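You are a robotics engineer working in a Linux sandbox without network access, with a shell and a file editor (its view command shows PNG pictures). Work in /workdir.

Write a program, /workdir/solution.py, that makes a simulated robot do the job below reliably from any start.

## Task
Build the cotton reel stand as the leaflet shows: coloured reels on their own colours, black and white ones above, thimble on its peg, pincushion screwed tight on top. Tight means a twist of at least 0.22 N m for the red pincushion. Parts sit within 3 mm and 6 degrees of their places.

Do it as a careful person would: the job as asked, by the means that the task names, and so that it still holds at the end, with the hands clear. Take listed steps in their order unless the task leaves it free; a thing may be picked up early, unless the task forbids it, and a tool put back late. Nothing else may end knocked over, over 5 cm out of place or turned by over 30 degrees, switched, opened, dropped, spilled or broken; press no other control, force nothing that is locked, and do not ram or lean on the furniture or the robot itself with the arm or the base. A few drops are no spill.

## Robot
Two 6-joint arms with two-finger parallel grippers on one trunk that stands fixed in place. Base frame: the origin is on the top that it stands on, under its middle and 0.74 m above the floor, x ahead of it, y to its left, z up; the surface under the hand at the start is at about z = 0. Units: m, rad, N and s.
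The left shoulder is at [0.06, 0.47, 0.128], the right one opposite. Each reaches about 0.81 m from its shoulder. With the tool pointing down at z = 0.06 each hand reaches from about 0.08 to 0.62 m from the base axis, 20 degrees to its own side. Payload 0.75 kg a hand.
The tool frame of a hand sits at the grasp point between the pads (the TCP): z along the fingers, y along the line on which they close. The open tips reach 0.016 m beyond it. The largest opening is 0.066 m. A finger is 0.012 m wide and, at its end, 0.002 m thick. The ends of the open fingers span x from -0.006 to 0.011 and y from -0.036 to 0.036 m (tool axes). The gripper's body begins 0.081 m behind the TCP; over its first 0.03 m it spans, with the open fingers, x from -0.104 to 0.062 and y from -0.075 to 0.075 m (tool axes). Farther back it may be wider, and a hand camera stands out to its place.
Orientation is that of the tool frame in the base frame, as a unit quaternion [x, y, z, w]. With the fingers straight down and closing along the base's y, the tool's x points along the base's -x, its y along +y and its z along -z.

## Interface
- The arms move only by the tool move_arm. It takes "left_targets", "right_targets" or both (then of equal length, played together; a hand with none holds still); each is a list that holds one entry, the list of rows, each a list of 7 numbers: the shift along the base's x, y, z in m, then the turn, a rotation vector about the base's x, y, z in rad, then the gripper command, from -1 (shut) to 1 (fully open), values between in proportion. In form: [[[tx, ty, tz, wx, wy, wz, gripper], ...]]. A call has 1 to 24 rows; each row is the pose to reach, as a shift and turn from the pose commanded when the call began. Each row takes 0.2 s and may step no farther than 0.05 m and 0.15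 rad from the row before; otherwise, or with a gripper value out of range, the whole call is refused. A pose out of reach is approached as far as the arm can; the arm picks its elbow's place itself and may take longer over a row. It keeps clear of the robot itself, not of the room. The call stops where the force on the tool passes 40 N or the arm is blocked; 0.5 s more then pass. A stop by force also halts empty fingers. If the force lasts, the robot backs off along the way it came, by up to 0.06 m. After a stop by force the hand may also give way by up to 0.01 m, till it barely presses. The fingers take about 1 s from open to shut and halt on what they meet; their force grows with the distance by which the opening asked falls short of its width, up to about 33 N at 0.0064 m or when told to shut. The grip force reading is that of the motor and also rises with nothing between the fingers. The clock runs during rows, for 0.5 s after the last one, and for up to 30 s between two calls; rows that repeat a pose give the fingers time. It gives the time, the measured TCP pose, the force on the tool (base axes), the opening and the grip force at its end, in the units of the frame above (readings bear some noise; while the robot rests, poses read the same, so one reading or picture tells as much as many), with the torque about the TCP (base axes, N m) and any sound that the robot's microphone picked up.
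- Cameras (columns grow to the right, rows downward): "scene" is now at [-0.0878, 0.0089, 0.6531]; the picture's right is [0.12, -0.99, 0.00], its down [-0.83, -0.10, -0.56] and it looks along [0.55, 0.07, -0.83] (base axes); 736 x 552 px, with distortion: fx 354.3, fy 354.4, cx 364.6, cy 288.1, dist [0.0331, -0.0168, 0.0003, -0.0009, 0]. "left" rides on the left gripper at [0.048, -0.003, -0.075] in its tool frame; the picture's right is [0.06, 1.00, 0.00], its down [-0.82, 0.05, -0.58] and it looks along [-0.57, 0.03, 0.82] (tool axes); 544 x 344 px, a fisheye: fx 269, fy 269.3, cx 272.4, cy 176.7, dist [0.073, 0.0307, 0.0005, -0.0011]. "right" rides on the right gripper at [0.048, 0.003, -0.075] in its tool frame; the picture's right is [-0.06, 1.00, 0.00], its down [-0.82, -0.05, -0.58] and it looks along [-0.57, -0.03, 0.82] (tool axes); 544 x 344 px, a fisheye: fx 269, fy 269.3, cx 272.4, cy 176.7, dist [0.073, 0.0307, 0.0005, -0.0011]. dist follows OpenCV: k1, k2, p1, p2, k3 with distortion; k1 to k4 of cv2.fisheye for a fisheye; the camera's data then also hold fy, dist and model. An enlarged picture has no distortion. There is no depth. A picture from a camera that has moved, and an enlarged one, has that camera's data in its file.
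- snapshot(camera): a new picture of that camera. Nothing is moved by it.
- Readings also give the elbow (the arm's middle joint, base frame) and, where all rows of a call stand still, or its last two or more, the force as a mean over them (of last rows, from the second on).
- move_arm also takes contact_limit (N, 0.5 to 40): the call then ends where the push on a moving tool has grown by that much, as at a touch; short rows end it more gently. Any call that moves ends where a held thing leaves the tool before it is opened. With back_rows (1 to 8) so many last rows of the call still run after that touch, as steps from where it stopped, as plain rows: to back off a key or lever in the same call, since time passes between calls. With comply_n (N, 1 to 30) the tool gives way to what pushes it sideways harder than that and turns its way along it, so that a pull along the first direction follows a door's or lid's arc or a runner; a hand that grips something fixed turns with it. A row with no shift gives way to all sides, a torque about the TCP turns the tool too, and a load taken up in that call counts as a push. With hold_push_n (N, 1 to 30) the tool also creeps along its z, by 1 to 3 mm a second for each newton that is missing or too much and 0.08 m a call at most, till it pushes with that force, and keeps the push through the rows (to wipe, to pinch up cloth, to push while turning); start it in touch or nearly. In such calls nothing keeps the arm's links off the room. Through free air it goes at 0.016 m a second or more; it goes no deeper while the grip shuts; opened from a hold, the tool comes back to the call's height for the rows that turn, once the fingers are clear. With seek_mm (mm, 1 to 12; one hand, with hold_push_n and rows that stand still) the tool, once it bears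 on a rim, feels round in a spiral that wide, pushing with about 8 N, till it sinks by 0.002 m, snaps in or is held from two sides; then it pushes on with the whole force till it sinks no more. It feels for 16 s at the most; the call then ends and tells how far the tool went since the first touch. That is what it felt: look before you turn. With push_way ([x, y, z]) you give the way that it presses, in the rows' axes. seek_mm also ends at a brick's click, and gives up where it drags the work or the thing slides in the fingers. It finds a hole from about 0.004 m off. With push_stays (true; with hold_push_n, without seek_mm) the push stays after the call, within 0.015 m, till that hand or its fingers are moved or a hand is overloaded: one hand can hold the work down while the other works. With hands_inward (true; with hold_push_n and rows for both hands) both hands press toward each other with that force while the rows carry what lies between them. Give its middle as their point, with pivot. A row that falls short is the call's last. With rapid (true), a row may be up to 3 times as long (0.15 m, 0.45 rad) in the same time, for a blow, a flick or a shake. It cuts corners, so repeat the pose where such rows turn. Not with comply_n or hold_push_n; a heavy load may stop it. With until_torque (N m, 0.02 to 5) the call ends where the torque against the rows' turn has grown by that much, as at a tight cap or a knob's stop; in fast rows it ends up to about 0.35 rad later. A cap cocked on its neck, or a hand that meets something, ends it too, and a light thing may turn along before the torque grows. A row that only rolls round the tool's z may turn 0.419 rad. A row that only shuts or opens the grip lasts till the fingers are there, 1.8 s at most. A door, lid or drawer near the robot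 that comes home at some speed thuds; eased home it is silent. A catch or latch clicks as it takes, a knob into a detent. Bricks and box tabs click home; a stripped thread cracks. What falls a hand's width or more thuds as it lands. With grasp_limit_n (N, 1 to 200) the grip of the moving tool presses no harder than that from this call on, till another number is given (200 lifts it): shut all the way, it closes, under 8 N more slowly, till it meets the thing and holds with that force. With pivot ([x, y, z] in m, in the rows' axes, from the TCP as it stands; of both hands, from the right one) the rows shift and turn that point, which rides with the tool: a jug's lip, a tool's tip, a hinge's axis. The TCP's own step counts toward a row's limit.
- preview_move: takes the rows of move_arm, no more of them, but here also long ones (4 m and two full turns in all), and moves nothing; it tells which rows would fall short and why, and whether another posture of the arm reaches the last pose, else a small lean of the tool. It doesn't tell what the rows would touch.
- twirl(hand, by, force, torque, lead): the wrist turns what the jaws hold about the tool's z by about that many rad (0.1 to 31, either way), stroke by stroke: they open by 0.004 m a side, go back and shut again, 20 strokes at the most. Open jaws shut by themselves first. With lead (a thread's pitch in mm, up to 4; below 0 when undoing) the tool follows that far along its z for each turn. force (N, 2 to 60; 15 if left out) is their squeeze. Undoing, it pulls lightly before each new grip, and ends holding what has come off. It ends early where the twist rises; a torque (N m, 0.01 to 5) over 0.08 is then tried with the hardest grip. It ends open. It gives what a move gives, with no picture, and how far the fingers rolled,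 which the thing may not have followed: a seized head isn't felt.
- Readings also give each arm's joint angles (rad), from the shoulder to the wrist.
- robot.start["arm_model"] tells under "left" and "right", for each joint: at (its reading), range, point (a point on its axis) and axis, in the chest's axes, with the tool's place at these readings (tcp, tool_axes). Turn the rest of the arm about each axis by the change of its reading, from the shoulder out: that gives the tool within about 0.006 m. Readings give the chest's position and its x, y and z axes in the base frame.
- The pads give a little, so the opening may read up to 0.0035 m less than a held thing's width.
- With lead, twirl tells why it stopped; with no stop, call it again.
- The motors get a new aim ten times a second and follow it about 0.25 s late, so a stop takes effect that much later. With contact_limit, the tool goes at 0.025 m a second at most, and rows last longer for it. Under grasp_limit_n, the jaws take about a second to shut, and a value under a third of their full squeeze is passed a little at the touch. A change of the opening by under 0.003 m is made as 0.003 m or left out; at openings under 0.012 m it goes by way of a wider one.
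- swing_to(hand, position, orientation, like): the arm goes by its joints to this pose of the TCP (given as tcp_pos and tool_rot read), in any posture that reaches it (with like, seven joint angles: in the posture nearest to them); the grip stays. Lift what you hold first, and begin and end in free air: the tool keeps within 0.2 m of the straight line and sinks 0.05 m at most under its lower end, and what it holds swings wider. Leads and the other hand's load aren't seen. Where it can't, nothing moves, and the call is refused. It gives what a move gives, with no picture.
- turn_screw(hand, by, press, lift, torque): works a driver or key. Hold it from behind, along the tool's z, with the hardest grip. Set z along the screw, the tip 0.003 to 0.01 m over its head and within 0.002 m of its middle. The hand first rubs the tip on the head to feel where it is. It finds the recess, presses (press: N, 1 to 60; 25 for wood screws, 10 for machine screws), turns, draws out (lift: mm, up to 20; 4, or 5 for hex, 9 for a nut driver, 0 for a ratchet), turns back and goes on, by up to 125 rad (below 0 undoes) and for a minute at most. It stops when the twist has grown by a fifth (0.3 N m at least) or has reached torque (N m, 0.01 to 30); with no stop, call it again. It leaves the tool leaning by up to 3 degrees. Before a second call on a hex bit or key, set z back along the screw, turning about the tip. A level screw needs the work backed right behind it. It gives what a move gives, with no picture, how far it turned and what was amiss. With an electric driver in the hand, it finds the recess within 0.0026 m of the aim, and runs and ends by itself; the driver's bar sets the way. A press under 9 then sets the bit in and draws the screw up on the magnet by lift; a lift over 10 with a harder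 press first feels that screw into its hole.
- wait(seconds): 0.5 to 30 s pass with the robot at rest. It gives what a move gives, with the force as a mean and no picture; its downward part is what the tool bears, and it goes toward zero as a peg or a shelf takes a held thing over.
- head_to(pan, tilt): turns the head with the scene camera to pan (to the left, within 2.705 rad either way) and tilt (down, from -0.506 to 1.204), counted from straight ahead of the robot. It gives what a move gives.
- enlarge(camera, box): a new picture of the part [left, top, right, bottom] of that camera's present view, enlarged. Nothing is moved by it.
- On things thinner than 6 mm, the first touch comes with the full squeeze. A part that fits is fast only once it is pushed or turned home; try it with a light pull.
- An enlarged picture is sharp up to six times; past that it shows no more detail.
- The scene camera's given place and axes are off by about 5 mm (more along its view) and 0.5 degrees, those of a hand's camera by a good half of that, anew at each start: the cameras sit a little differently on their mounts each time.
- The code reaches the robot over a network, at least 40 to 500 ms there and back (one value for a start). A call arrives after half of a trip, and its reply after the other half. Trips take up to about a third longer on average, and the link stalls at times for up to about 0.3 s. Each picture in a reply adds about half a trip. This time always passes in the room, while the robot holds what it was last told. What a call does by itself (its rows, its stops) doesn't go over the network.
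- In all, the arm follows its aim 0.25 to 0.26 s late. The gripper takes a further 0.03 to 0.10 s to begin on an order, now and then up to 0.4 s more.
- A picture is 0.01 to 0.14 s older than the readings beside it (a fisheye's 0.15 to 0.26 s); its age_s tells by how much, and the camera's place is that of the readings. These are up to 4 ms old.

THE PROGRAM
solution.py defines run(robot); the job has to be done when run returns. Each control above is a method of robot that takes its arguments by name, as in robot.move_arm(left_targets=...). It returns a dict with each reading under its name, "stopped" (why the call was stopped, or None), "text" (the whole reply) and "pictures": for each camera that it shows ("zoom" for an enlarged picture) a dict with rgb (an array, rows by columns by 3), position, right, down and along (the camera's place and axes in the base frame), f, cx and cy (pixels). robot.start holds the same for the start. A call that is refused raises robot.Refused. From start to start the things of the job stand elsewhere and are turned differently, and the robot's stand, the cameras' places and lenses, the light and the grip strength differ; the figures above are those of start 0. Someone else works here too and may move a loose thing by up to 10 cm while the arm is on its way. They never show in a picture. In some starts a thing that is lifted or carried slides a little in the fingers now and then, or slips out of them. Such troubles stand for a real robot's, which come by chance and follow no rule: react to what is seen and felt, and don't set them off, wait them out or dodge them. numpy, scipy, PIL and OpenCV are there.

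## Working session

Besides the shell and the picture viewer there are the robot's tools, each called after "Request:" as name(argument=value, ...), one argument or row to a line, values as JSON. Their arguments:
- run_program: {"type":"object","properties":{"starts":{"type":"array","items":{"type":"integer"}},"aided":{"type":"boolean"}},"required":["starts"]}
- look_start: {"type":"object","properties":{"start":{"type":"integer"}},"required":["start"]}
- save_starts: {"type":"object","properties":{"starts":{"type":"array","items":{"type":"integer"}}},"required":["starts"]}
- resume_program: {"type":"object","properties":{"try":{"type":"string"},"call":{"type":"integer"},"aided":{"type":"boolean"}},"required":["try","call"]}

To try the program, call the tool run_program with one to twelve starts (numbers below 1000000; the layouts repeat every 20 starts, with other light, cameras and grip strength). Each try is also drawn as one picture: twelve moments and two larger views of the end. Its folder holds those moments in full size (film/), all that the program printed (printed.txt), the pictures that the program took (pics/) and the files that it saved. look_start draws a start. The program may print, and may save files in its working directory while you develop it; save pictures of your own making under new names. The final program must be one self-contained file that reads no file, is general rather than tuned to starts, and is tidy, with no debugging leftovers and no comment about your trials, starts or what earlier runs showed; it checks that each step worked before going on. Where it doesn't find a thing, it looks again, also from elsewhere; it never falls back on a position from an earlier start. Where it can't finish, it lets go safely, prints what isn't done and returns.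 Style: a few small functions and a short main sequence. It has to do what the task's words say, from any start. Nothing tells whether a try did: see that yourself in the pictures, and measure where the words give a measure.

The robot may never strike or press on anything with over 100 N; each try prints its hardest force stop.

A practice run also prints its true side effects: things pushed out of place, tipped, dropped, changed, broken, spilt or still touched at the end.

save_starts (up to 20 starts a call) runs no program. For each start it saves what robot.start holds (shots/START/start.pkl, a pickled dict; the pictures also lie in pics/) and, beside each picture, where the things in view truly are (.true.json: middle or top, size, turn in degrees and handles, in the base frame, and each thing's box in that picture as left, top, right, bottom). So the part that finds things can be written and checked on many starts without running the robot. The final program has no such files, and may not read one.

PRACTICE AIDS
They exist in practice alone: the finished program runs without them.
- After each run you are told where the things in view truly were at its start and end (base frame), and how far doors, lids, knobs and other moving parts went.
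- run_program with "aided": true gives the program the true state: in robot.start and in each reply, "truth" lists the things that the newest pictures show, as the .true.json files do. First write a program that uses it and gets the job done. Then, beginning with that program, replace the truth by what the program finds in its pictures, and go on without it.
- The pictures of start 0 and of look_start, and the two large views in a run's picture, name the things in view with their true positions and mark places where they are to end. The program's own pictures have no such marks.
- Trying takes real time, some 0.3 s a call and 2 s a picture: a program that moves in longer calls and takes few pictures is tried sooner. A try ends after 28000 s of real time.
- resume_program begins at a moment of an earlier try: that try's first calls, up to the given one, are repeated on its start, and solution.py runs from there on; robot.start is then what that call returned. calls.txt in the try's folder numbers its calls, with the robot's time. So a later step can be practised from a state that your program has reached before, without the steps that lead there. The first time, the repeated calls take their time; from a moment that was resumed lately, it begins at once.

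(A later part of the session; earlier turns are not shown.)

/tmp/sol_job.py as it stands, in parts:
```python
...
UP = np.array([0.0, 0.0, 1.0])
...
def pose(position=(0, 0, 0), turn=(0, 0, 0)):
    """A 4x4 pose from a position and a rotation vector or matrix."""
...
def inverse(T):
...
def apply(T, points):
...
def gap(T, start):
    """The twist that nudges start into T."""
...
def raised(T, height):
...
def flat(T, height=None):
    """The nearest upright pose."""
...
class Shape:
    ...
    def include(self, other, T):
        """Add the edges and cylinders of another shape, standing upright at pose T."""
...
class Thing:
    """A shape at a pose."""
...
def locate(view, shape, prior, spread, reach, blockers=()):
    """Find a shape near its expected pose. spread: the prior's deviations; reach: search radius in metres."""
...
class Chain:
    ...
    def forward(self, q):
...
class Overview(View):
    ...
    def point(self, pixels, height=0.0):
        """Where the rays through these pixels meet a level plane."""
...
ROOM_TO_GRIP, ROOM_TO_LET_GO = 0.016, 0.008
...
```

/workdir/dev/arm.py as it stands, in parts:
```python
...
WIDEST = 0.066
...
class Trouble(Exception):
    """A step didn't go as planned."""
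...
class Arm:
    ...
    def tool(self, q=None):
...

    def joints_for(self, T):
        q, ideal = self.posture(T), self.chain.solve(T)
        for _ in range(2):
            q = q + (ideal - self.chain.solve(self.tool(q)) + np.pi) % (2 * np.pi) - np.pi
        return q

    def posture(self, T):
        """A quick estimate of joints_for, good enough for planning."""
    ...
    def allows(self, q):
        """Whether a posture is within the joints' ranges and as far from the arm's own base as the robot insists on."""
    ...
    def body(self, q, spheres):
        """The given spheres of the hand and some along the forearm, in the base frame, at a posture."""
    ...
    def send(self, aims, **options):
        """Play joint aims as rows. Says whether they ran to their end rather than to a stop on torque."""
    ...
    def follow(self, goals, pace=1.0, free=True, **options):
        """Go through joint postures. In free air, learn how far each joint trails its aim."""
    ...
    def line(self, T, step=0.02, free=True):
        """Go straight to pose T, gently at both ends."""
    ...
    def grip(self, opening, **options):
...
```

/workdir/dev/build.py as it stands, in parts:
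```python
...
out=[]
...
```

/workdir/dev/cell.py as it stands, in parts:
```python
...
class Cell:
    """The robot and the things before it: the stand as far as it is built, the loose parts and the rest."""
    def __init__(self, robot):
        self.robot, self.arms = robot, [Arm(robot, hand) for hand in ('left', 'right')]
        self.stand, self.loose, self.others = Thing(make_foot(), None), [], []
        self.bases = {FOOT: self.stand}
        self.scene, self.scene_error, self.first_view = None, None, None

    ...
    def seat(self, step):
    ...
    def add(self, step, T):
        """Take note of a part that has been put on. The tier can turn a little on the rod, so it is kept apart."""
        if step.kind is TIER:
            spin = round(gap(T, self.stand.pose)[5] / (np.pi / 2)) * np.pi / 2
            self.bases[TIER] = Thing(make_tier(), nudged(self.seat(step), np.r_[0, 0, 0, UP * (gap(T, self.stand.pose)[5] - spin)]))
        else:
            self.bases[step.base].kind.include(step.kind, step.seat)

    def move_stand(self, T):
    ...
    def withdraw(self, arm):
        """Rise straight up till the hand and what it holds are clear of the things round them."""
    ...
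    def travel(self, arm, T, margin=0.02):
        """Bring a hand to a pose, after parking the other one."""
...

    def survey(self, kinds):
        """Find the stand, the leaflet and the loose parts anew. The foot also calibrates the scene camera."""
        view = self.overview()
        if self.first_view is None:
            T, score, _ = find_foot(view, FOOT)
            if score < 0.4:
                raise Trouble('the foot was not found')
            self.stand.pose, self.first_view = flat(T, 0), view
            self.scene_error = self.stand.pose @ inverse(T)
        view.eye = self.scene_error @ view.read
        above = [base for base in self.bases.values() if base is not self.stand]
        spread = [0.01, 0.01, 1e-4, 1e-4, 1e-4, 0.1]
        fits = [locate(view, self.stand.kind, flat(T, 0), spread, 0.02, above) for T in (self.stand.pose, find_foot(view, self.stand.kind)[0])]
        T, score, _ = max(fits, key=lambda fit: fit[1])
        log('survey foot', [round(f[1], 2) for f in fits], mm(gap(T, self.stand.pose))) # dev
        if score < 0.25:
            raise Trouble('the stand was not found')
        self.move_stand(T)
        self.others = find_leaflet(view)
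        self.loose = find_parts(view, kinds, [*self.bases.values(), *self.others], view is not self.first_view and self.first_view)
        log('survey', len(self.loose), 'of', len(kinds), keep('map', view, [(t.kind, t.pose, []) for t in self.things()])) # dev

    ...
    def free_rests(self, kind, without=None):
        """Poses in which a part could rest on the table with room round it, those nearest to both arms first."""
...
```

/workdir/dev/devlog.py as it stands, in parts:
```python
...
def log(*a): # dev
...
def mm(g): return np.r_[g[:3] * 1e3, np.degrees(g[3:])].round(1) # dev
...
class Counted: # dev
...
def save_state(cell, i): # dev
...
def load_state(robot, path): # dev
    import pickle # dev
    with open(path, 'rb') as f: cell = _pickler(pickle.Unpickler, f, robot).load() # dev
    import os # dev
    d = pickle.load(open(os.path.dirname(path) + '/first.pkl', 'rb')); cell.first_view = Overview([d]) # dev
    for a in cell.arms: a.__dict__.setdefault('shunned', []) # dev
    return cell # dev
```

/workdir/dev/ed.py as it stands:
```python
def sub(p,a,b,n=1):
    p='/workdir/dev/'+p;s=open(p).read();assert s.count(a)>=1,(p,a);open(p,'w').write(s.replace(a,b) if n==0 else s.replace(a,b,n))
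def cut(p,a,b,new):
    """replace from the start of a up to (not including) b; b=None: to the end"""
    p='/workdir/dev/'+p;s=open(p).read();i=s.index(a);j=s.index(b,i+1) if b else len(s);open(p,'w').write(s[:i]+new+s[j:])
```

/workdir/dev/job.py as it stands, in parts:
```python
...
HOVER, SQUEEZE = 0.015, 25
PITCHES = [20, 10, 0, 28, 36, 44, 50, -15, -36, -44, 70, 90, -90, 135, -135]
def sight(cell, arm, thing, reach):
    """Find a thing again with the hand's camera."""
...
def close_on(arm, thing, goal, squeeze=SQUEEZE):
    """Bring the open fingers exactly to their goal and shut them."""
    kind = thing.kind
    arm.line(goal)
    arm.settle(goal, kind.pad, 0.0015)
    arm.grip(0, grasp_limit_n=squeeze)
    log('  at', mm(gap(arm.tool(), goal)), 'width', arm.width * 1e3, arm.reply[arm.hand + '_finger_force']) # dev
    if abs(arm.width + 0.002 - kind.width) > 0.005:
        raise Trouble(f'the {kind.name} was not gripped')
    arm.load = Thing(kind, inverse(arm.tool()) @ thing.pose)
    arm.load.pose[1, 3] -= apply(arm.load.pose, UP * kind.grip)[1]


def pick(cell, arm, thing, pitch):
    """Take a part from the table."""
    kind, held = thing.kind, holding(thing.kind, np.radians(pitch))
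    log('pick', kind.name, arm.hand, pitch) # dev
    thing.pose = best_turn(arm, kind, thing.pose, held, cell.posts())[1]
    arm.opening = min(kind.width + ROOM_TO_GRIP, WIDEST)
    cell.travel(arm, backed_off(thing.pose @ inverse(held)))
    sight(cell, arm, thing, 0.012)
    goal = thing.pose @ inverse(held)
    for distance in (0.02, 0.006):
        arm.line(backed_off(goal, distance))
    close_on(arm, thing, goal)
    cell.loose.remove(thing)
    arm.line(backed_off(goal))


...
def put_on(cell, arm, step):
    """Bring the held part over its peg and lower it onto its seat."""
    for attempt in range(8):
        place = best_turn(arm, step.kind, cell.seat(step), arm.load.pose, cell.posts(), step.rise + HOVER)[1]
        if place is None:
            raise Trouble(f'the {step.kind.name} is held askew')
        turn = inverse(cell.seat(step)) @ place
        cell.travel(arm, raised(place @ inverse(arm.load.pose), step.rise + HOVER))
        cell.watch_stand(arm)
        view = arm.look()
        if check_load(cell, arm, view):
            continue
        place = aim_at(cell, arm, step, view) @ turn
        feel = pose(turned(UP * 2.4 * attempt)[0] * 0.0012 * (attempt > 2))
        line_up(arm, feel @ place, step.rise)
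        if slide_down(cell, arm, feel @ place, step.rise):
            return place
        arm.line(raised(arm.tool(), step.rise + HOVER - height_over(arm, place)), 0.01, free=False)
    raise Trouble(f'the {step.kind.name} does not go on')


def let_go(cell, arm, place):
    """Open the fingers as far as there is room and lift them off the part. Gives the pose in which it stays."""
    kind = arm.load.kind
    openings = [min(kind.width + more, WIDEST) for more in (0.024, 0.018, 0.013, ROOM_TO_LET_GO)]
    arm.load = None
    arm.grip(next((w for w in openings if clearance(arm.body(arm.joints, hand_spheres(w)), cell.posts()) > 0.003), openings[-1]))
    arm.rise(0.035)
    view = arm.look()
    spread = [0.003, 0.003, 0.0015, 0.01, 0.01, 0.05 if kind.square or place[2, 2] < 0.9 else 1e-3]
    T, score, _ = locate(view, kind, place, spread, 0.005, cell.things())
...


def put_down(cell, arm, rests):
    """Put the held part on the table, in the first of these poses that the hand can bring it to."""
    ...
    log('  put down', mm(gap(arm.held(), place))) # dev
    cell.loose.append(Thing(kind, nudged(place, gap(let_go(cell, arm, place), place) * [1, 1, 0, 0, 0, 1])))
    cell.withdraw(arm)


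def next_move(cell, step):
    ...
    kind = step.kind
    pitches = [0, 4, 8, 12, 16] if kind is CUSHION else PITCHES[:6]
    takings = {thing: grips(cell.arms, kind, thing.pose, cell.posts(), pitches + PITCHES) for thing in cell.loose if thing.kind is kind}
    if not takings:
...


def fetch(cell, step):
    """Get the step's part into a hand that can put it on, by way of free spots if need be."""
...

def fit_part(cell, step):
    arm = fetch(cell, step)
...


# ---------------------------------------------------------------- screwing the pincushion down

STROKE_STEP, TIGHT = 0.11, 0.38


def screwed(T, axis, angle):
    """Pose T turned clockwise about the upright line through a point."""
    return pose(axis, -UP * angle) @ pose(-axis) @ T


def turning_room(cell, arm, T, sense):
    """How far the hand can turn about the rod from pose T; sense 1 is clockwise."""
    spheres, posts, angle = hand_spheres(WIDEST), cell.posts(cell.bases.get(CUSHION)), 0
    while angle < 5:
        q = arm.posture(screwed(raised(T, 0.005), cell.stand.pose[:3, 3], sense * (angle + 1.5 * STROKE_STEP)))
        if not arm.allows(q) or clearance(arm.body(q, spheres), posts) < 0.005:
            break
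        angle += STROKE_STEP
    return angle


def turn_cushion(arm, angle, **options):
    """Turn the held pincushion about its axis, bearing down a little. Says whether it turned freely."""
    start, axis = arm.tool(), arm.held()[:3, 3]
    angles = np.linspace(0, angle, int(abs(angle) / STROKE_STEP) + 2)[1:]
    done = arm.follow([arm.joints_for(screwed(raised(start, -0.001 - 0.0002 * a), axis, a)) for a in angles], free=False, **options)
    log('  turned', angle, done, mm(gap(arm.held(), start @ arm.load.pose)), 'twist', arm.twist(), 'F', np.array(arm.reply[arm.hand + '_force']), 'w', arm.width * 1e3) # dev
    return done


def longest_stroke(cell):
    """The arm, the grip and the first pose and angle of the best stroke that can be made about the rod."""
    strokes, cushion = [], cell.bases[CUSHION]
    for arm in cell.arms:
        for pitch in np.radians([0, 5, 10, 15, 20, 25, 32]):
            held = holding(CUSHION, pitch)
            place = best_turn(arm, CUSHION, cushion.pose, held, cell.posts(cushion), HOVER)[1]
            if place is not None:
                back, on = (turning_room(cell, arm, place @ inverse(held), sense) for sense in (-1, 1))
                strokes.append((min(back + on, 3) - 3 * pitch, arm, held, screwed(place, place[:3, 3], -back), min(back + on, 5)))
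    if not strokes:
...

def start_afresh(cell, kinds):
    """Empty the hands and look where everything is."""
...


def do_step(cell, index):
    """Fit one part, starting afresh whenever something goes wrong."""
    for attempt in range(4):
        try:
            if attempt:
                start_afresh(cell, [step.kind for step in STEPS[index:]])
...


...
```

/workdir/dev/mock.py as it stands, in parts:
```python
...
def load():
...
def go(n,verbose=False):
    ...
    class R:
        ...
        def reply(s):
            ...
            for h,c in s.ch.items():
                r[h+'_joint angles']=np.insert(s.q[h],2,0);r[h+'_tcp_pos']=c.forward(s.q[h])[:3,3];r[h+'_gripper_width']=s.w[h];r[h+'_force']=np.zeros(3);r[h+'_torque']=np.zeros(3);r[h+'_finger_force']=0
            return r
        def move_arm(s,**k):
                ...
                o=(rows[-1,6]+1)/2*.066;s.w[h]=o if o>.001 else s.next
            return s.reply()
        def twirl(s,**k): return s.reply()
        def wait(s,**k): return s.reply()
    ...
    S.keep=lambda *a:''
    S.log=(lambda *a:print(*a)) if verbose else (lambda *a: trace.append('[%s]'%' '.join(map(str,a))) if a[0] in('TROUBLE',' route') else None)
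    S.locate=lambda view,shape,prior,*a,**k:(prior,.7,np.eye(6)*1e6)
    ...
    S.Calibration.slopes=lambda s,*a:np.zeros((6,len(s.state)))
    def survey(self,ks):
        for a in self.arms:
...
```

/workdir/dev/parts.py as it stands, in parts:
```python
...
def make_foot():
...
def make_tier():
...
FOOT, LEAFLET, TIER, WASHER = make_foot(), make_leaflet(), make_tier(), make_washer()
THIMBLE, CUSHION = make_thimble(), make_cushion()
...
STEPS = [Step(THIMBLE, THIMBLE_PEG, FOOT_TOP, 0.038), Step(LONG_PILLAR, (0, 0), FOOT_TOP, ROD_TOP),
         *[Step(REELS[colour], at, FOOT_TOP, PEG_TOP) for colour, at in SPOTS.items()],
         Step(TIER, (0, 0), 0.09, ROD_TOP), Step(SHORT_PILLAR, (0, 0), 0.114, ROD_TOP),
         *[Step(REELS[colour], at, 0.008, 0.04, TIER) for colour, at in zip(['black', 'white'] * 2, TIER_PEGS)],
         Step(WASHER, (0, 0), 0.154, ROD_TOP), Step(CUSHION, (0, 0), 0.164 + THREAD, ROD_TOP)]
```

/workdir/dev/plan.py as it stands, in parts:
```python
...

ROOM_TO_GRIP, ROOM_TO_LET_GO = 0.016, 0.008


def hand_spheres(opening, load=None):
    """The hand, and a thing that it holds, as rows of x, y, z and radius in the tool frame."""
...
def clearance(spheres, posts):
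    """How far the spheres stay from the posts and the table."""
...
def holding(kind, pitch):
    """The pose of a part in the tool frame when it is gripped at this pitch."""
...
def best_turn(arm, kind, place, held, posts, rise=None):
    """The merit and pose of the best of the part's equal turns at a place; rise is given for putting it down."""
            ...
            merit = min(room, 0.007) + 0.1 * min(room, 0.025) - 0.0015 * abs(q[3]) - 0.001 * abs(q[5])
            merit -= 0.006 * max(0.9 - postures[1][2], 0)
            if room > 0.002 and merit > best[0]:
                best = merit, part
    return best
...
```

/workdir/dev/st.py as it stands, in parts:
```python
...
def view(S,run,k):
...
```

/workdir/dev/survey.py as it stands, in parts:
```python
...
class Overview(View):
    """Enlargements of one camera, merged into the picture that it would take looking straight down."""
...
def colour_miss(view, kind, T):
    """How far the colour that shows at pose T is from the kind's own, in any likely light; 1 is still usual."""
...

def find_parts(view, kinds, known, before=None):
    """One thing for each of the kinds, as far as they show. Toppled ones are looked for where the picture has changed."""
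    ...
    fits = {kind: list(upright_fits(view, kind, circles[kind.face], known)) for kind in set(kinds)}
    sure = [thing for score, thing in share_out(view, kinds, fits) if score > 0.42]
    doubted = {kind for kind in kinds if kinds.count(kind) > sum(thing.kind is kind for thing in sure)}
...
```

```bash
cd /workdir/dev; python3 - <<'E'
from ed import *
cut('job.py',"def fit_part(","def start_afresh(",'''# ---------------------------------------------------------------- screwing the pincushion down

STROKE_STEP, TIGHT = 0.11, 0.38


def screwed(T, axis, angle):
    """Pose T turned clockwise about the upright line through a point."""
    return pose(axis, -UP * angle) @ pose(-axis) @ T


def turning_room(cell, arm, T, sense):
    """How far the hand can turn about the rod from pose T; sense 1 is clockwise."""
    spheres, posts, angle = hand_spheres(WIDEST), cell.posts(cell.bases.get(CUSHION)), 0
    while angle < 2.5:
        q = arm.posture(screwed(raised(T, 0.005), cell.stand.pose[:3, 3], sense * (angle + 1.5 * STROKE_STEP)))
        if not arm.allows(q) or clearance(arm.body(q, spheres), posts) < 0.005:
            break
        angle += STROKE_STEP
    return angle


def circle(arm, T, axis, first, last, **options):
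    """Take the hand round an upright axis, between two angles from pose T. Says whether it got there."""
    angles = np.linspace(first, last, int(abs(last - first) / STROKE_STEP) + 2)[1:]
    return arm.follow([arm.joints_for(screwed(T, axis, angle)) for angle in angles], **options)


def stroke(arm, angle):
    """Turn the held pincushion, bearing down a little. Says whether it ran freely."""
    start = arm.held() # dev
    done = circle(arm, raised(arm.tool(), -0.001), arm.held()[:3, 3], 0, angle, free=False, until_torque=0.1)
    log('  stroke', angle, done, mm(gap(arm.held(), start)), 'twist', arm.twist(), 'F', np.array(arm.reply[arm.hand + '_force']), 'w', arm.width * 1e3) # dev
    return done


def tighten(arm, room):
    """Creep on till the wrist bears the full twist. Says whether it came to that."""
    start, axis = arm.tool(), arm.held()[:3, 3]
    for angle in np.arange(0.04, min(room, 0.9), 0.035):
        arm.follow([arm.joints_for(screwed(start, axis, angle))], free=False)
        log('  creep', angle, arm.twist(), mm(gap(arm.tool(), start)), 'w', arm.width * 1e3) # dev
        if arm.twist() > TIGHT and arm.send([arm.aim]) and arm.twist() > TIGHT - 0.04:
            arm.follow([arm.joints], free=False)
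            return True
    return False


def go_back(arm, place, held, angle):
    """Open the fingers and take them round the pincushion, to this angle from their middle pose."""
    arm.load, middle = None, raised(place @ inverse(held), 0.002)
    arm.grip(WIDEST)
    circle(arm, middle, place[:3, 3], -gap(arm.tool(), middle)[5], angle)


def best_stroke(cell):
    """The arm, grip and middle pose for long strokes with an upright hand, and how far they reach either way."""
    strokes, cushion = [], cell.bases[CUSHION]
    for arm in cell.arms:
        for pitch in np.radians([0, 5, 10, 15, 20, 25, 32]):
            held = holding(CUSHION, pitch)
            place = best_turn(arm, CUSHION, cushion.pose, held, cell.posts(cushion), 0.035)[1]
            if place is not None:
                back, on = (turning_room(cell, arm, place @ inverse(held), sense) for sense in (-1, 1))
                strokes.append((min(back + on, 3) - 3 * pitch, arm, held, place, back, on))
    if not strokes:
        raise Trouble('no hand can turn the pincushion')
    return max(strokes, key=lambda option: option[0])[1:]


def screw_down(cell):
    """Turn the pincushion stroke by stroke till it sits on the washer and is tight."""
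    cushion, snug = cell.bases[CUSHION], False
    arm, held, cushion.pose, back, on = best_stroke(cell)
    log('screw', arm.hand, np.degrees(np.arccos(-held[2, 2])), back, on) # dev
    arm.opening = WIDEST
    cell.travel(arm, raised(cushion.pose @ inverse(held), 0.035))
    sight(cell, arm, cushion, 0.012)
    arm.line(raised(cushion.pose @ inverse(held), 0.002))
    go_back(arm, cushion.pose, held, -back)
    for _ in range(int(45 / (back + on + 0.1)) + 6):
        sight(cell, arm, cushion, 0.006)
        cushion.pose = flat(cushion.pose)
        log('  height', cushion.pose[2, 3] * 1e3) # dev
        close_on(arm, cushion, screwed(cushion.pose @ inverse(held), cushion.pose[:3, 3], -back), 200 if snug else SQUEEZE)
        tight = snug and tighten(arm, back + on)
        snug = not snug and not stroke(arm, back + on)
        go_back(arm, cushion.pose, held, 0 if tight else -back)
        if tight:
            arm.line(raised(arm.tool(), 0.033), 0.01)
            return
    raise Trouble('the pincushion does not get tight')


# ---------------------------------------------------------------- the job

def fit_part(cell, step):
    arm = fetch(cell, step)
    place = put_on(cell, arm, step)
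    if step.kind is CUSHION:
        save_state(cell, 18) # dev
        held = arm.load.pose
        stroke(arm, turning_room(cell, arm, arm.tool(), 1))
        go_back(arm, place, held, 0)
    T = let_go(cell, arm, step.kind, place)
    if np.linalg.norm(T[:3, 3] - place[:3, 3]) > 0.006:
        raise Trouble(f'the {step.kind.name} is off its seat')
    cell.add(step, T)
    cell.withdraw(arm)


''')
sub('job.py','def let_go(cell, arm, place):','def let_go(cell, arm, kind, place):')
sub('job.py','''    kind = arm.load.kind
    openings =''','''    openings =''')
sub('job.py','arm.rise(0.035)','arm.line(raised(arm.tool(), 0.033), 0.01)')
sub('job.py','let_go(cell, arm, place), place)','let_go(cell, arm, kind, place), place)')
sub('job.py',"    pitches = [0, 4, 8, 12, 16] if kind is CUSHION else PITCHES[:6]\n","    pitches = PITCHES[:6]\n")
sub('job.py',"pitches + PITCHES","PITCHES",0)
sub('job.py',"step.rise + HOVER","step.hover",0)
sub('job.py',"place @ inverse(arm.load.pose), step.hover)","place @ inverse(arm.load.pose), step.rise + HOVER)")
sub('job.py',"step.hover - height_over","step.rise + HOVER - height_over")
sub('job.py',"step.hover","max(step.rise + HOVER, 0.035)",0)
sub('job.py',"""            do_step(cell, index)
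""","""            do_step(cell, index)
        save_state(cell, 19) # dev
        screw_down(cell)
        cell.survey([])
""")
sub('arm.py',"    def joints_for(self",'''    def held(self):
        return self.tool() @ self.load.pose

    def twist(self):
        """The clockwise torque that the hand exerts about the vertical, as its last joint feels it."""
        along = self.chain.forward(self.joints)[:3, 2]
        return np.dot(self.reply[self.hand + '_torque'], along) / along[2]

    def joints_for(self''')
sub('cell.py',"""        else:
            self.bases[step.base].kind.include""","""        elif step.kind is CUSHION:
            self.bases[CUSHION] = Thing(CUSHION, self.seat(step))
        else:
            self.bases[step.base].kind.include""")
sub('cell.py',"The tier can turn a little on the rod, so it is kept apart.","The tier and the pincushion can still move, so they are kept apart.")
# sight line
sub('plan.py',"""            merit -= 0.006 * max(0.9 - postures[1][2], 0)
""","""            merit -= 0.006 * max(0.9 - postures[1][2], 0)
            merit += 0.3 * min(clearance(np.c_[apply(T, LINE_OF_SIGHT), [0.008] * 3], posts), 0)
""")
sub('plan.py',"ROOM_TO_GRIP, ROOM_TO_LET_GO = 0.016, 0.008\n","ROOM_TO_GRIP, ROOM_TO_LET_GO = 0.016, 0.008\nLINE_OF_SIGHT = np.array([[0.03, 0, -0.022], [0.03, 0, -0.04], [0.039, 0, -0.056]])\n")
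E
sed -i 's/def twirl(s,\*\*k): return s.reply()/def snapshot(s,**k): return {}/' mock.py
python3 - <<'E'
s=open('/workdir/dev/mock.py').read()
s=s.replace("r[h+'_torque']=np.zeros(3)","r[h+'_torque']=np.array([0,0,.5])")
s=s.replace("            return s.reply()\n        def snap","            r=s.reply()\n            if 'until_torque' in k:\n                s.turned=getattr(s,'turned',0)+np.linalg.norm(d[:,3:6],axis=1).sum()\n                if s.turned>26: r['stopped']='torque grew'\n            return r\n        def snap")
s=s.replace("('TROUBLE',' route')","('TROUBLE',' route','screw')")
open('/workdir/dev/mock.py','w').write(s)
E
cd ..; python3 dev/build.py job; (python3 dev/mock.py 0 1 2 3 4 5 6 7 8 9 2>&1 | cut -c1-420 > /tmp/m1.txt &) ; python3 dev/mock.py 10 11 12 13 14 15 16 17 18 19 2>&1 | cut -c1-420 > /tmp/m2.txt; sleep 20; cat /tmp/m1.txt /tmp/m2.txt | head -50
```

```text
built 1563 lines
0 cpu 36 robot 848 calls 405 thi:l20 lon:r36 yel:l28 gre:l20 gre:r20 tea:r28 blu:l20 pur:l20 pin:l10 red:l20 ora:r20 tie:r10 tie:l20 sho:r28 bla:l20 [ route 21 1] whi:l20 bla:l20 whi:r20 was:l20 pin:r28 [screw left 20.00000000000001 1.2100000000000002 0.99]
1 cpu 22 robot 748 calls 339 thi:l10 lon:l36 yel:r20 gre:r28 tea:r20 blu:r10 pur:l20 pin:l20 red:r20 ora:r20 tie:r10 sho:r20 [ route 59 0.9904796200628189] bla:r20 whi:l20 bla:l20 whi:r20 was:l20 pin:r20 [screw right 0.0 2.5300000000000002 2.5300000000000002]
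2 cpu 22 robot 781 calls 352 thi:l20 lon:r36 yel:l20 gre:l20 tea:r36 blu:r20 pur:l20 pin:l20 red:l10 ora:r20 [ route 22 1] tie:r20 sho:l20 bla:l20 whi:l20 bla:r20 whi:r20 was:l20 pin:r20 [screw left 4.999999999999992 1.7600000000000007 1.8700000000000008]
3 cpu 22 robot 818 calls 375 thi:l20 lon:r28 yel:l10 gre:l44 [ route 22 1] tea:r20 blu:l20 pur:l10 pin:l20 red:l20 ora:r20 tie:r10 sho:r20 [ route 59 0.9234900703537667] bla:r20 whi:l20 bla:l44 whi:r36 was:l20 pin:r20 [screw left 10.000000000000012 1.3200000000000003 1.3200000000000003]
4 cpu 32 robot 776 calls 368 thi:r20 lon:r28 yel:r20 gre:l20 gre:r20 tea:r20 blu:l20 pur:l20 pin:l20 red:l20 ora:r20 tie:r20 sho:r20 [ route 59 0.9137370737197127] bla:r44 whi:l28 bla:l20 whi:r20 was:l28 pin:r20 [screw right 4.999999999999992 1.5400000000000005 1.3200000000000003]
5 cpu 22 robot 784 calls 355 thi:l20 lon:l28 yel:l10 gre:l10 [ route 21 1] tea:r28 [ route 28 1] blu:l20 pur:l20 pin:l20 red:l20 ora:r20 tie:r10 tie:l20 sho:r28 bla:l20 whi:l20 bla:l10 whi:r20 was:l20 pin:r28 [screw left 4.999999999999992 2.2000000000000006 1.8700000000000008]
6 cpu 32 robot 784 calls 366 thi:l20 lon:l36 [ route 28 1] yel:l-36 yel:r20 gre:r28 tea:r20 blu:l20 pur:l20 pin:l20 red:l20 ora:r20 tie:r10 sho:r20 bla:l20 [ route 21 1] whi:l20 bla:l20 whi:r20 was:l20 pin:r20 [screw right 4.999999999999992 1.5400000000000005 1.3200000000000003]
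7 cpu 33 robot 808 calls 365 thi:l20 lon:r28 yel:l20 gre:r20 [ route 25 0.960396090695757] tea:r20 blu:l-36 blu:l20 pur:l20 pin:l20 red:l20 ora:r20 tie:r20 sho:l20 bla:r28 [ route 25 0.9951962046269247] whi:l20 bla:l20 whi:r20 was:l20 pin:r20 [screw left 0.0 2.5300000000000002 2.5300000000000002]
8 cpu 45 robot 808 calls 369 thi:l20 lon:r28 yel:r20 gre:l20 gre:r20 tea:r20 blu:l20 pur:l20 pin:l20 red:l20 ora:r20 tie:r10 sho:r20 bla:r20 whi:r10 bla:l20 whi:l28 whi:r20 was:l28 pin:r20 [screw right 0.0 2.5300000000000002 2.5300000000000002]
9 cpu 30 robot 742 calls 342 thi:r20 lon:r36 yel:r20 gre:r20 tea:r20 blu:l20 pur:l20 pin:l20 red:l20 ora:r20 tie:r10 sho:r20 bla:r20 whi:r10 bla:l20 whi:l20 whi:r20 was:r20 pin:r20 [screw right 0.0 2.5300000000000002 2.5300000000000002]
10 cpu 22 robot 732 calls 337 thi:l20 lon:r36 yel:r20 [ route 32 0.9228776476974556] gre:r28 tea:r20 blu:l28 pur:l20 pin:l20 red:r20 ora:r20 tie:r10 sho:r20 [ route 56 0.9064925744260348] bla:l36 whi:l28 bla:l20 whi:r20 was:r20 pin:r20 [screw right 0.0 2.5300000000000002 2.5300000000000002]
11 cpu 35 robot 771 calls 352 thi:r20 lon:r28 yel:r36 gre:r20 tea:r20 blu:l20 pur:l28 pin:l20 red:r20 ora:r10 tie:r10 sho:r20 bla:r20 whi:r20 bla:l20 whi:l20 whi:r20 was:l28 pin:r20 [screw right 0.0 2.5300000000000002 2.5300000000000002]
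12 cpu 33 robot 765 calls 356 thi:l20 lon:r36 yel:r20 gre:l20 gre:r20 tea:r28 blu:l20 pur:l20 pin:l20 red:r20 ora:r20 tie:r10 sho:r20 [ route 56 0.9020581638375087] bla:r20 whi:l20 bla:l20 whi:r20 was:l28 pin:r20 [screw right 4.999999999999992 1.4300000000000004 1.6500000000000006]
13 cpu 33 robot 784 calls 358 thi:l20 lon:r36 yel:l20 gre:l20 tea:r20 blu:r28 pur:r28 pin:r20 red:l20 ora:r10 tie:r10 sho:r20 bla:l20 whi:r20 bla:l20 bla:r20 whi:l20 was:l28 pin:r20 [screw right 0.0 2.5300000000000002 2.5300000000000002]
14 cpu 45 robot 803 calls 366 thi:l20 lon:r28 yel:l20 yel:r20 gre:r28 tea:r20 blu:l20 pur:l20 pin:l20 red:r20 ora:r20 tie:r10 sho:r20 [ route 56 0.9096492543725281] bla:r20 whi:r20 [ route 21 1] bla:l20 whi:l20 whi:r20 was:r20 pin:r20 [screw right 0.0 2.5300000000000002 2.5300000000000002]
15 cpu 33 robot 772 calls 355 thi:r20 lon:r28 yel:r20 gre:l20 gre:r20 tea:r10 blu:r20 pur:l20 pin:l20 red:l20 ora:r20 tie:r0 sho:r20 [ route 59 0.9110047162198511] bla:r20 whi:r20 bla:l28 whi:r20 was:r20 pin:r20 [screw right 0.0 2.5300000000000002 2.5300000000000002]
16 cpu 31 robot 810 calls 367 thi:r20 lon:l36 yel:l44 [TROUBLE the yellow reel is held askew call 57] yel:r20 gre:l20 gre:r20 tea:r20 blu:l20 pur:l20 pin:l20 red:l20 ora:r20 tie:r10 sho:r20 [ route 45 0.9324483864783899] bla:r20 whi:l20 bla:l20 whi:r20 was:r28 pin:r20 [screw right 0.0 2.5300000000000002 2.5300000000000002]
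17 cpu 22 robot 760 calls 341 thi:l20 lon:r36 yel:r36 gre:r44 tea:r20 blu:l20 pur:l20 pin:l20 red:r20 ora:r20 tie:r10 sho:r20 bla:r36 whi:l20 bla:l20 whi:r20 was:l20 pin:r20 [screw right 0.0 2.5300000000000002 2.5300000000000002]
18 cpu 43 robot 829 calls 372 thi:l28 lon:r36 yel:l20 gre:l20 tea:r20 blu:r28 pur:l20 pur:r20 pin:l20 pin:r20 red:r28 ora:l20 tie:r10 sho:r20 bla:l20 whi:r20 bla:r20 [ route 26 1] [ route 28 1] whi:l28 was:l28 pin:r20 [screw right 0.0 2.5300000000000002 2.5300000000000002]
19 cpu 24 robot 773 calls 350 thi:l20 lon:r28 yel:l20 gre:l20 tea:r20 blu:l20 pur:l20 pin:l10 red:l20 ora:r20 tie:r20 sho:l20 bla:l20 [ route 21 1] whi:l20 bla:l20 whi:r20 was:l20 pin:r20 [screw left 0.0 2.5300000000000002 2.5300000000000002]
```

```bash
cd /workdir/dev; python3 - <<'E'
from ed import *
# no load while screwing: a trouble then just opens the fingers
sub('job.py','"""Bring the open fingers exactly to their goal and shut them."""','"""Bring the open fingers exactly to their goal and shut them. Gives the thing\'s pose in the tool frame."""')
sub('job.py','''    arm.load = Thing(kind, inverse(arm.tool()) @ thing.pose)
    arm.load.pose[1, 3] -= apply(arm.load.pose, UP * kind.grip)[1]
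''','''    held = inverse(arm.tool()) @ thing.pose
    return pose([0, -apply(held, UP * kind.grip)[1], 0]) @ held
''')
sub('job.py',"    close_on(arm, thing, goal)\n","    arm.load = Thing(kind, close_on(arm, thing, goal))\n")
cut('job.py',"def stroke(arm","def best_stroke",'''def stroke(arm, held, angle):
    """Turn the gripped pincushion, bearing down a little. Says whether it ran freely."""
    start = arm.tool() @ held # dev
    done = circle(arm, raised(arm.tool(), -0.001), (arm.tool() @ held)[:3, 3], 0, angle, free=False, until_torque=0.1)
    log('  stroke', angle, done, mm(gap(arm.tool() @ held, start)), 'twist', arm.twist(), 'F', np.array(arm.reply[arm.hand + '_force']), 'w', arm.width * 1e3) # dev
    return done


def tighten(arm, held, room):
    """Creep on till the wrist bears the full twist. Says whether it came to that."""
    start = arm.tool()
    for angle in np.arange(0.04, min(room, 0.9), 0.035):
        arm.follow([arm.joints_for(screwed(start, (start @ held)[:3, 3], angle))], free=False)
        log('  creep', angle, arm.twist(), mm(gap(arm.tool(), start)), 'w', arm.width * 1e3) # dev
        if arm.twist() > TIGHT and arm.send([arm.aim]) and arm.twist() > TIGHT - 0.04:
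            arm.follow([arm.joints], free=False)
            return True
    return False


def go_back(arm, place, held, angle):
    """Open the fingers and take them round the pincushion, to this angle from their middle pose."""
    middle = raised(place @ inverse(held), 0.002)
    arm.grip(WIDEST)
    circle(arm, middle, place[:3, 3], -gap(arm.tool(), middle)[5], angle)


''')
sub('job.py','''        close_on(arm, cushion, screwed(cushion.pose @ inverse(held), cushion.pose[:3, 3], -back), 200 if snug else SQUEEZE)
        tight = snug and tighten(arm, back + on)
        snug = not snug and not stroke(arm, back + on)
''','''        start = screwed(cushion.pose @ inverse(held), cushion.pose[:3, 3], -back)
        gripped = close_on(arm, cushion, start, 200 if snug else SQUEEZE)
        tight = snug and tighten(arm, gripped, back + on)
        snug = not snug and not stroke(arm, gripped, back + on)
''')
cut('job.py',"def fit_part(",None,'''def fit_part(cell, step):
    """Put a step's part on its seat and see that it stays there."""
    for thing in cell.loose:
        if thing.kind is step.kind and np.linalg.norm(gap(thing.pose, cell.seat(step))[:3]) < 0.006:
            log('it is on its seat already') # dev
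            cell.loose.remove(thing)
            return cell.add(step, thing.pose)
    arm = fetch(cell, step)
    place = put_on(cell, arm, step)
    if step.kind is CUSHION:
        save_state(cell, 18) # dev
        held, arm.load = arm.load.pose, None
        stroke(arm, held, turning_room(cell, arm, arm.tool(), 1))
        go_back(arm, place, held, 0)
    T = let_go(cell, arm, step.kind, place)
    if np.linalg.norm(T[:3, 3] - place[:3, 3]) > 0.006:
        raise Trouble(f'the {step.kind.name} is off its seat')
    cell.add(step, T)
    cell.withdraw(arm)


def start_afresh(cell):
    """Empty the hands and look where everything is."""
    for arm in cell.arms:
        if arm.parked and not arm.load:
            continue
        arm.send([arm.aim])
        if arm.load and arm.width < arm.load.kind.width - 0.008:
            arm.load = None
        if not arm.load and arm.opening == 0:
            arm.grip(arm.width + ROOM_TO_GRIP)
        cell.withdraw(arm)
    cell.survey()
    for arm in cell.arms:
        if arm.load:
            put_down(cell, arm, cell.free_rests(arm.load.kind))


def persist(cell, action, *arguments):
    """Do something, starting afresh whenever it goes wrong."""
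    for attempt in range(8):
        try:
            if attempt:
                start_afresh(cell)
            return action(cell, *arguments)
        except (Trouble, cell.robot.Refused) as trouble:
            log('TROUBLE', trouble, 'call', cell.robot.n) # dev
            save_state(cell, 100 * (attempt + 1) + len(STEPS) - len(cell.steps)) # dev
            if attempt == 7:
                raise


def clear_hands(cell):
    persist(cell, start_afresh)


def run(robot):
    robot = Counted(robot) # dev
    cell = Cell(robot)
    try:
        persist(cell, Cell.survey)
        for arm in cell.arms:
            persist(cell, Cell.calibrate, arm)
        while cell.steps:
            save_state(cell, len(STEPS) - len(cell.steps)) # dev
            step = cell.steps[0]
            persist(cell, lambda cell: step in cell.steps and fit_part(cell, step))
        save_state(cell, 19) # dev
        persist(cell, screw_down)
        print('The stand is built and the pincushion is tight.')
    except (Trouble, robot.Refused) as trouble:
        print(f'Not done, as {trouble}:', ', '.join([step.kind.name for step in cell.steps] + ['tightening']))
    try:
        start_afresh(cell)
    except (Trouble, robot.Refused) as trouble:
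        print(f'The hands may not be clear, as {trouble}.')
''')
sub('job.py','''def clear_hands(cell):
    persist(cell, start_afresh)


''','')
sub('cell.py',"        self.bases = {FOOT: self.stand}\n","        self.bases, self.steps = {FOOT: self.stand}, list(STEPS)\n")
sub('cell.py',"        if step.kind is TIER:\n","        self.steps.remove(step)\n        if step.kind is TIER:\n")
sub('cell.py',"    def survey(self, kinds):","    def survey(self):")
sub('cell.py',"""        self.loose = find_parts(view, kinds, [*self.bases.values(), *self.others], view is not self.first_view and self.first_view)
""","""        kinds = [step.kind for step in self.steps]
        for arm in self.arms:
            if arm.load:
                kinds.remove(arm.load.kind)
        seats = [Thing(step.kind, self.seat(step)) for step in self.steps[:1] if step.kind in kinds]
        known = [*self.bases.values(), *self.others]
        self.loose = find_parts(view, kinds, known, seats, view is not self.first_view and self.first_view)
""")
sub('survey.py',"def find_parts(view, kinds, known, before=None):","def find_parts(view, kinds, known, seats, before=None):")
sub('survey.py','''    sure = [thing for score''','''    for seat in seats:
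        T, score, _ = locate(view, seat.kind, seat.pose, [0.001, 0.001, 0.001, 0.01, 0.01, 0.04], 0.003, known)
        log('  on seat?', score, colour_miss(view, seat.kind, T)) # dev
        if score > 0.35:
            fits[seat.kind].append((score, T))
    sure = [thing for score''')
sub('devlog.py',"    return cell # dev","    cell.steps = [s for s in STEPS[len(STEPS) - len(cell.steps):]] if hasattr(cell, 'steps') else [] # dev\n    return cell # dev")
E
sed -i 's/def survey(self,ks):/def survey(self):/' mock.py; cd ..; python3 dev/build.py job;  python3 dev/mock.py 0 2>&1 | cut -c1-420; cat > /tmp/g.py <<'E'
import sys,time; sys.path.insert(0,'/workdir/dev')
from st import *
S=load(); S.log=lambda *a:None
kinds={k.name:k for k in [S.FOOT,S.LEAFLET]+[s.kind for s in S.STEPS]}
# scores of every seat in saved maps: filled or empty
class R: pass
import re
for f in sorted(glob.glob('/workdir/runs/013*/k*_map.jpg')):
    run=f.split('/')[-2];k=int(f.split('/')[-1][1:4])
    v,items=view(S,run,k); v2=S.Overview([dict(v.data)]); v2.eye=v.eye
    txt=open(f'/workdir/runs/{run}/log.txt').read().split(' k%03d'%k)[0]
    n=int(re.findall(r'== step (\d+)',txt)[-1])%100 if '== step' in txt else 0
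    foot=S.Thing(S.make_foot(),items[0][1]); bases={S.FOOT:foot}; out=[]
    for i,s in enumerate(S.STEPS[:n+1]):
        seat=bases[s.base].pose@s.seat
        T,score,_=S.locate(v2,s.kind,seat,[.001,.001,.001,.01,.01,.04],.003,list(bases.values()))
        out.append(('%s %.2f'%(s.kind.name[:3],score))+(' EMPTY' if i==n else ''))
        if s.kind is S.TIER: bases[S.TIER]=S.Thing(S.make_tier(),T)
        else: bases[s.base].kind.include(s.kind,s.seat)
    print(run[4:],k,*out[-4:])
E
python3 /tmp/g.py | cut -c1-120 | awk '{printf "%s | ", $0} NR%2==0 {print ""}'
```

```text
built 1589 lines
The stand is built and the pincushion is tight.
0 cpu 32 robot 849 calls 406 thi:l20 lon:r36 yel:l28 gre:l20 gre:r20 tea:r28 blu:l20 pur:l20 pin:l10 red:l20 ora:r20 tie:r10 tie:l20 sho:r28 bla:l20 [ route 21 1] whi:l20 bla:l20 whi:r20 was:l20 pin:r28 [screw left 20.00000000000001 1.2100000000000002 0.99]
start0 1 thi 0.04 EMPTY | start0 50 gre 0.66 tea 0.65 blu 0.65 pur 0.05 EMPTY | 
start0 81 ora 0.60 tie 0.62 sho 0.54 bla 0.05 EMPTY | start0 100 whi 0.45 bla 0.61 whi 0.55 was 0.13 EMPTY | 
start10 1 thi 0.09 EMPTY | start10 19 thi 0.08 EMPTY | 
start10 73 ora 0.59 tie 0.60 sho 0.49 bla 0.01 EMPTY | start11 1 thi 0.08 EMPTY | 
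start12 1 thi 0.06 EMPTY | start12 16 thi 0.06 EMPTY | 
start12 52 tea 0.62 blu 0.64 pur 0.67 pin 0.02 EMPTY | start12 54 tea 0.62 blu 0.64 pur 0.67 pin 0.03 EMPTY | 
start12 56 tea 0.62 blu 0.64 pur 0.67 pin 0.03 EMPTY | start13 1 thi 0.02 EMPTY | 
start13 45 tea 0.56 blu 0.60 pur 0.60 pin 0.01 EMPTY | start14 1 thi 0.08 EMPTY | 
start14 84 bla 0.62 whi 0.67 bla 0.64 whi 0.03 EMPTY | start14 86 bla 0.62 whi 0.67 bla 0.64 whi 0.03 EMPTY | 
start14 88 bla 0.62 whi 0.67 bla 0.64 whi 0.03 EMPTY | start15 1 thi 0.06 EMPTY | 
start15 76 sho 0.38 bla 0.60 whi 0.60 bla 0.03 EMPTY | start15 78 sho 0.38 bla 0.61 whi 0.59 bla 0.03 EMPTY | 
start15 80 sho 0.38 bla 0.61 whi 0.60 bla 0.03 EMPTY | start16 1 thi 0.06 EMPTY | 
start16 32 thi 0.44 lon 0.39 yel 0.53 gre 0.05 EMPTY | start17 1 thi 0.10 EMPTY | 
start18 1 thi 0.01 EMPTY | start18 16 thi 0.01 EMPTY | 
start18 18 thi 0.00 EMPTY | start19 1 thi 0.16 EMPTY | 
start19 47 tea 0.62 blu 0.60 pur 0.60 pin 0.04 EMPTY | start19 72 ora 0.53 tie 0.60 sho 0.48 bla 0.02 EMPTY | 
start19 78 ora 0.54 tie 0.61 sho 0.47 bla 0.01 EMPTY | start19 84 ora 0.55 tie 0.61 sho 0.47 bla 0.01 EMPTY | 
start3 1 thi 0.08 EMPTY | start3 43 gre 0.68 tea 0.61 blu 0.64 pur 0.07 EMPTY | 
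start3 45 gre 0.68 tea 0.61 blu 0.64 pur 0.07 EMPTY | start3 47 gre 0.67 tea 0.61 blu 0.64 pur 0.07 EMPTY | 
```

```bash
cd /workdir && wc -l solution.py dev/*.py | tail -40
```

```text
  1587 solution.py
   175 dev/arm.py
    46 dev/base0.py
    17 dev/build.py
    57 dev/cal1.py
    21 dev/cal2.py
    16 dev/cal3.py
    35 dev/cal4.py
    27 dev/cal5.py
    33 dev/cal6.py
    68 dev/cal7.py
    22 dev/cal8.py
   168 dev/cell.py
    19 dev/dbg.py
    60 dev/devlog.py
     5 dev/ed.py
   364 dev/job.py
   102 dev/kin.py
    12 dev/mk_layouts.py
    21 dev/mk_layouts2.py
    72 dev/mock.py
    14 dev/mont.py
   185 dev/parts.py
   115 dev/plan.py
    12 dev/plot.py
     7 dev/st.py
   154 dev/survey.py
    23 dev/t_col.py
    18 dev/t_spots.py
    20 dev/t_sur.py
   270 dev/vis.py
    17 dev/x_collect.py
    44 dev/x_prev.py
    46 dev/x_screw.py
    21 dev/x_servo.py
  3873 total
```

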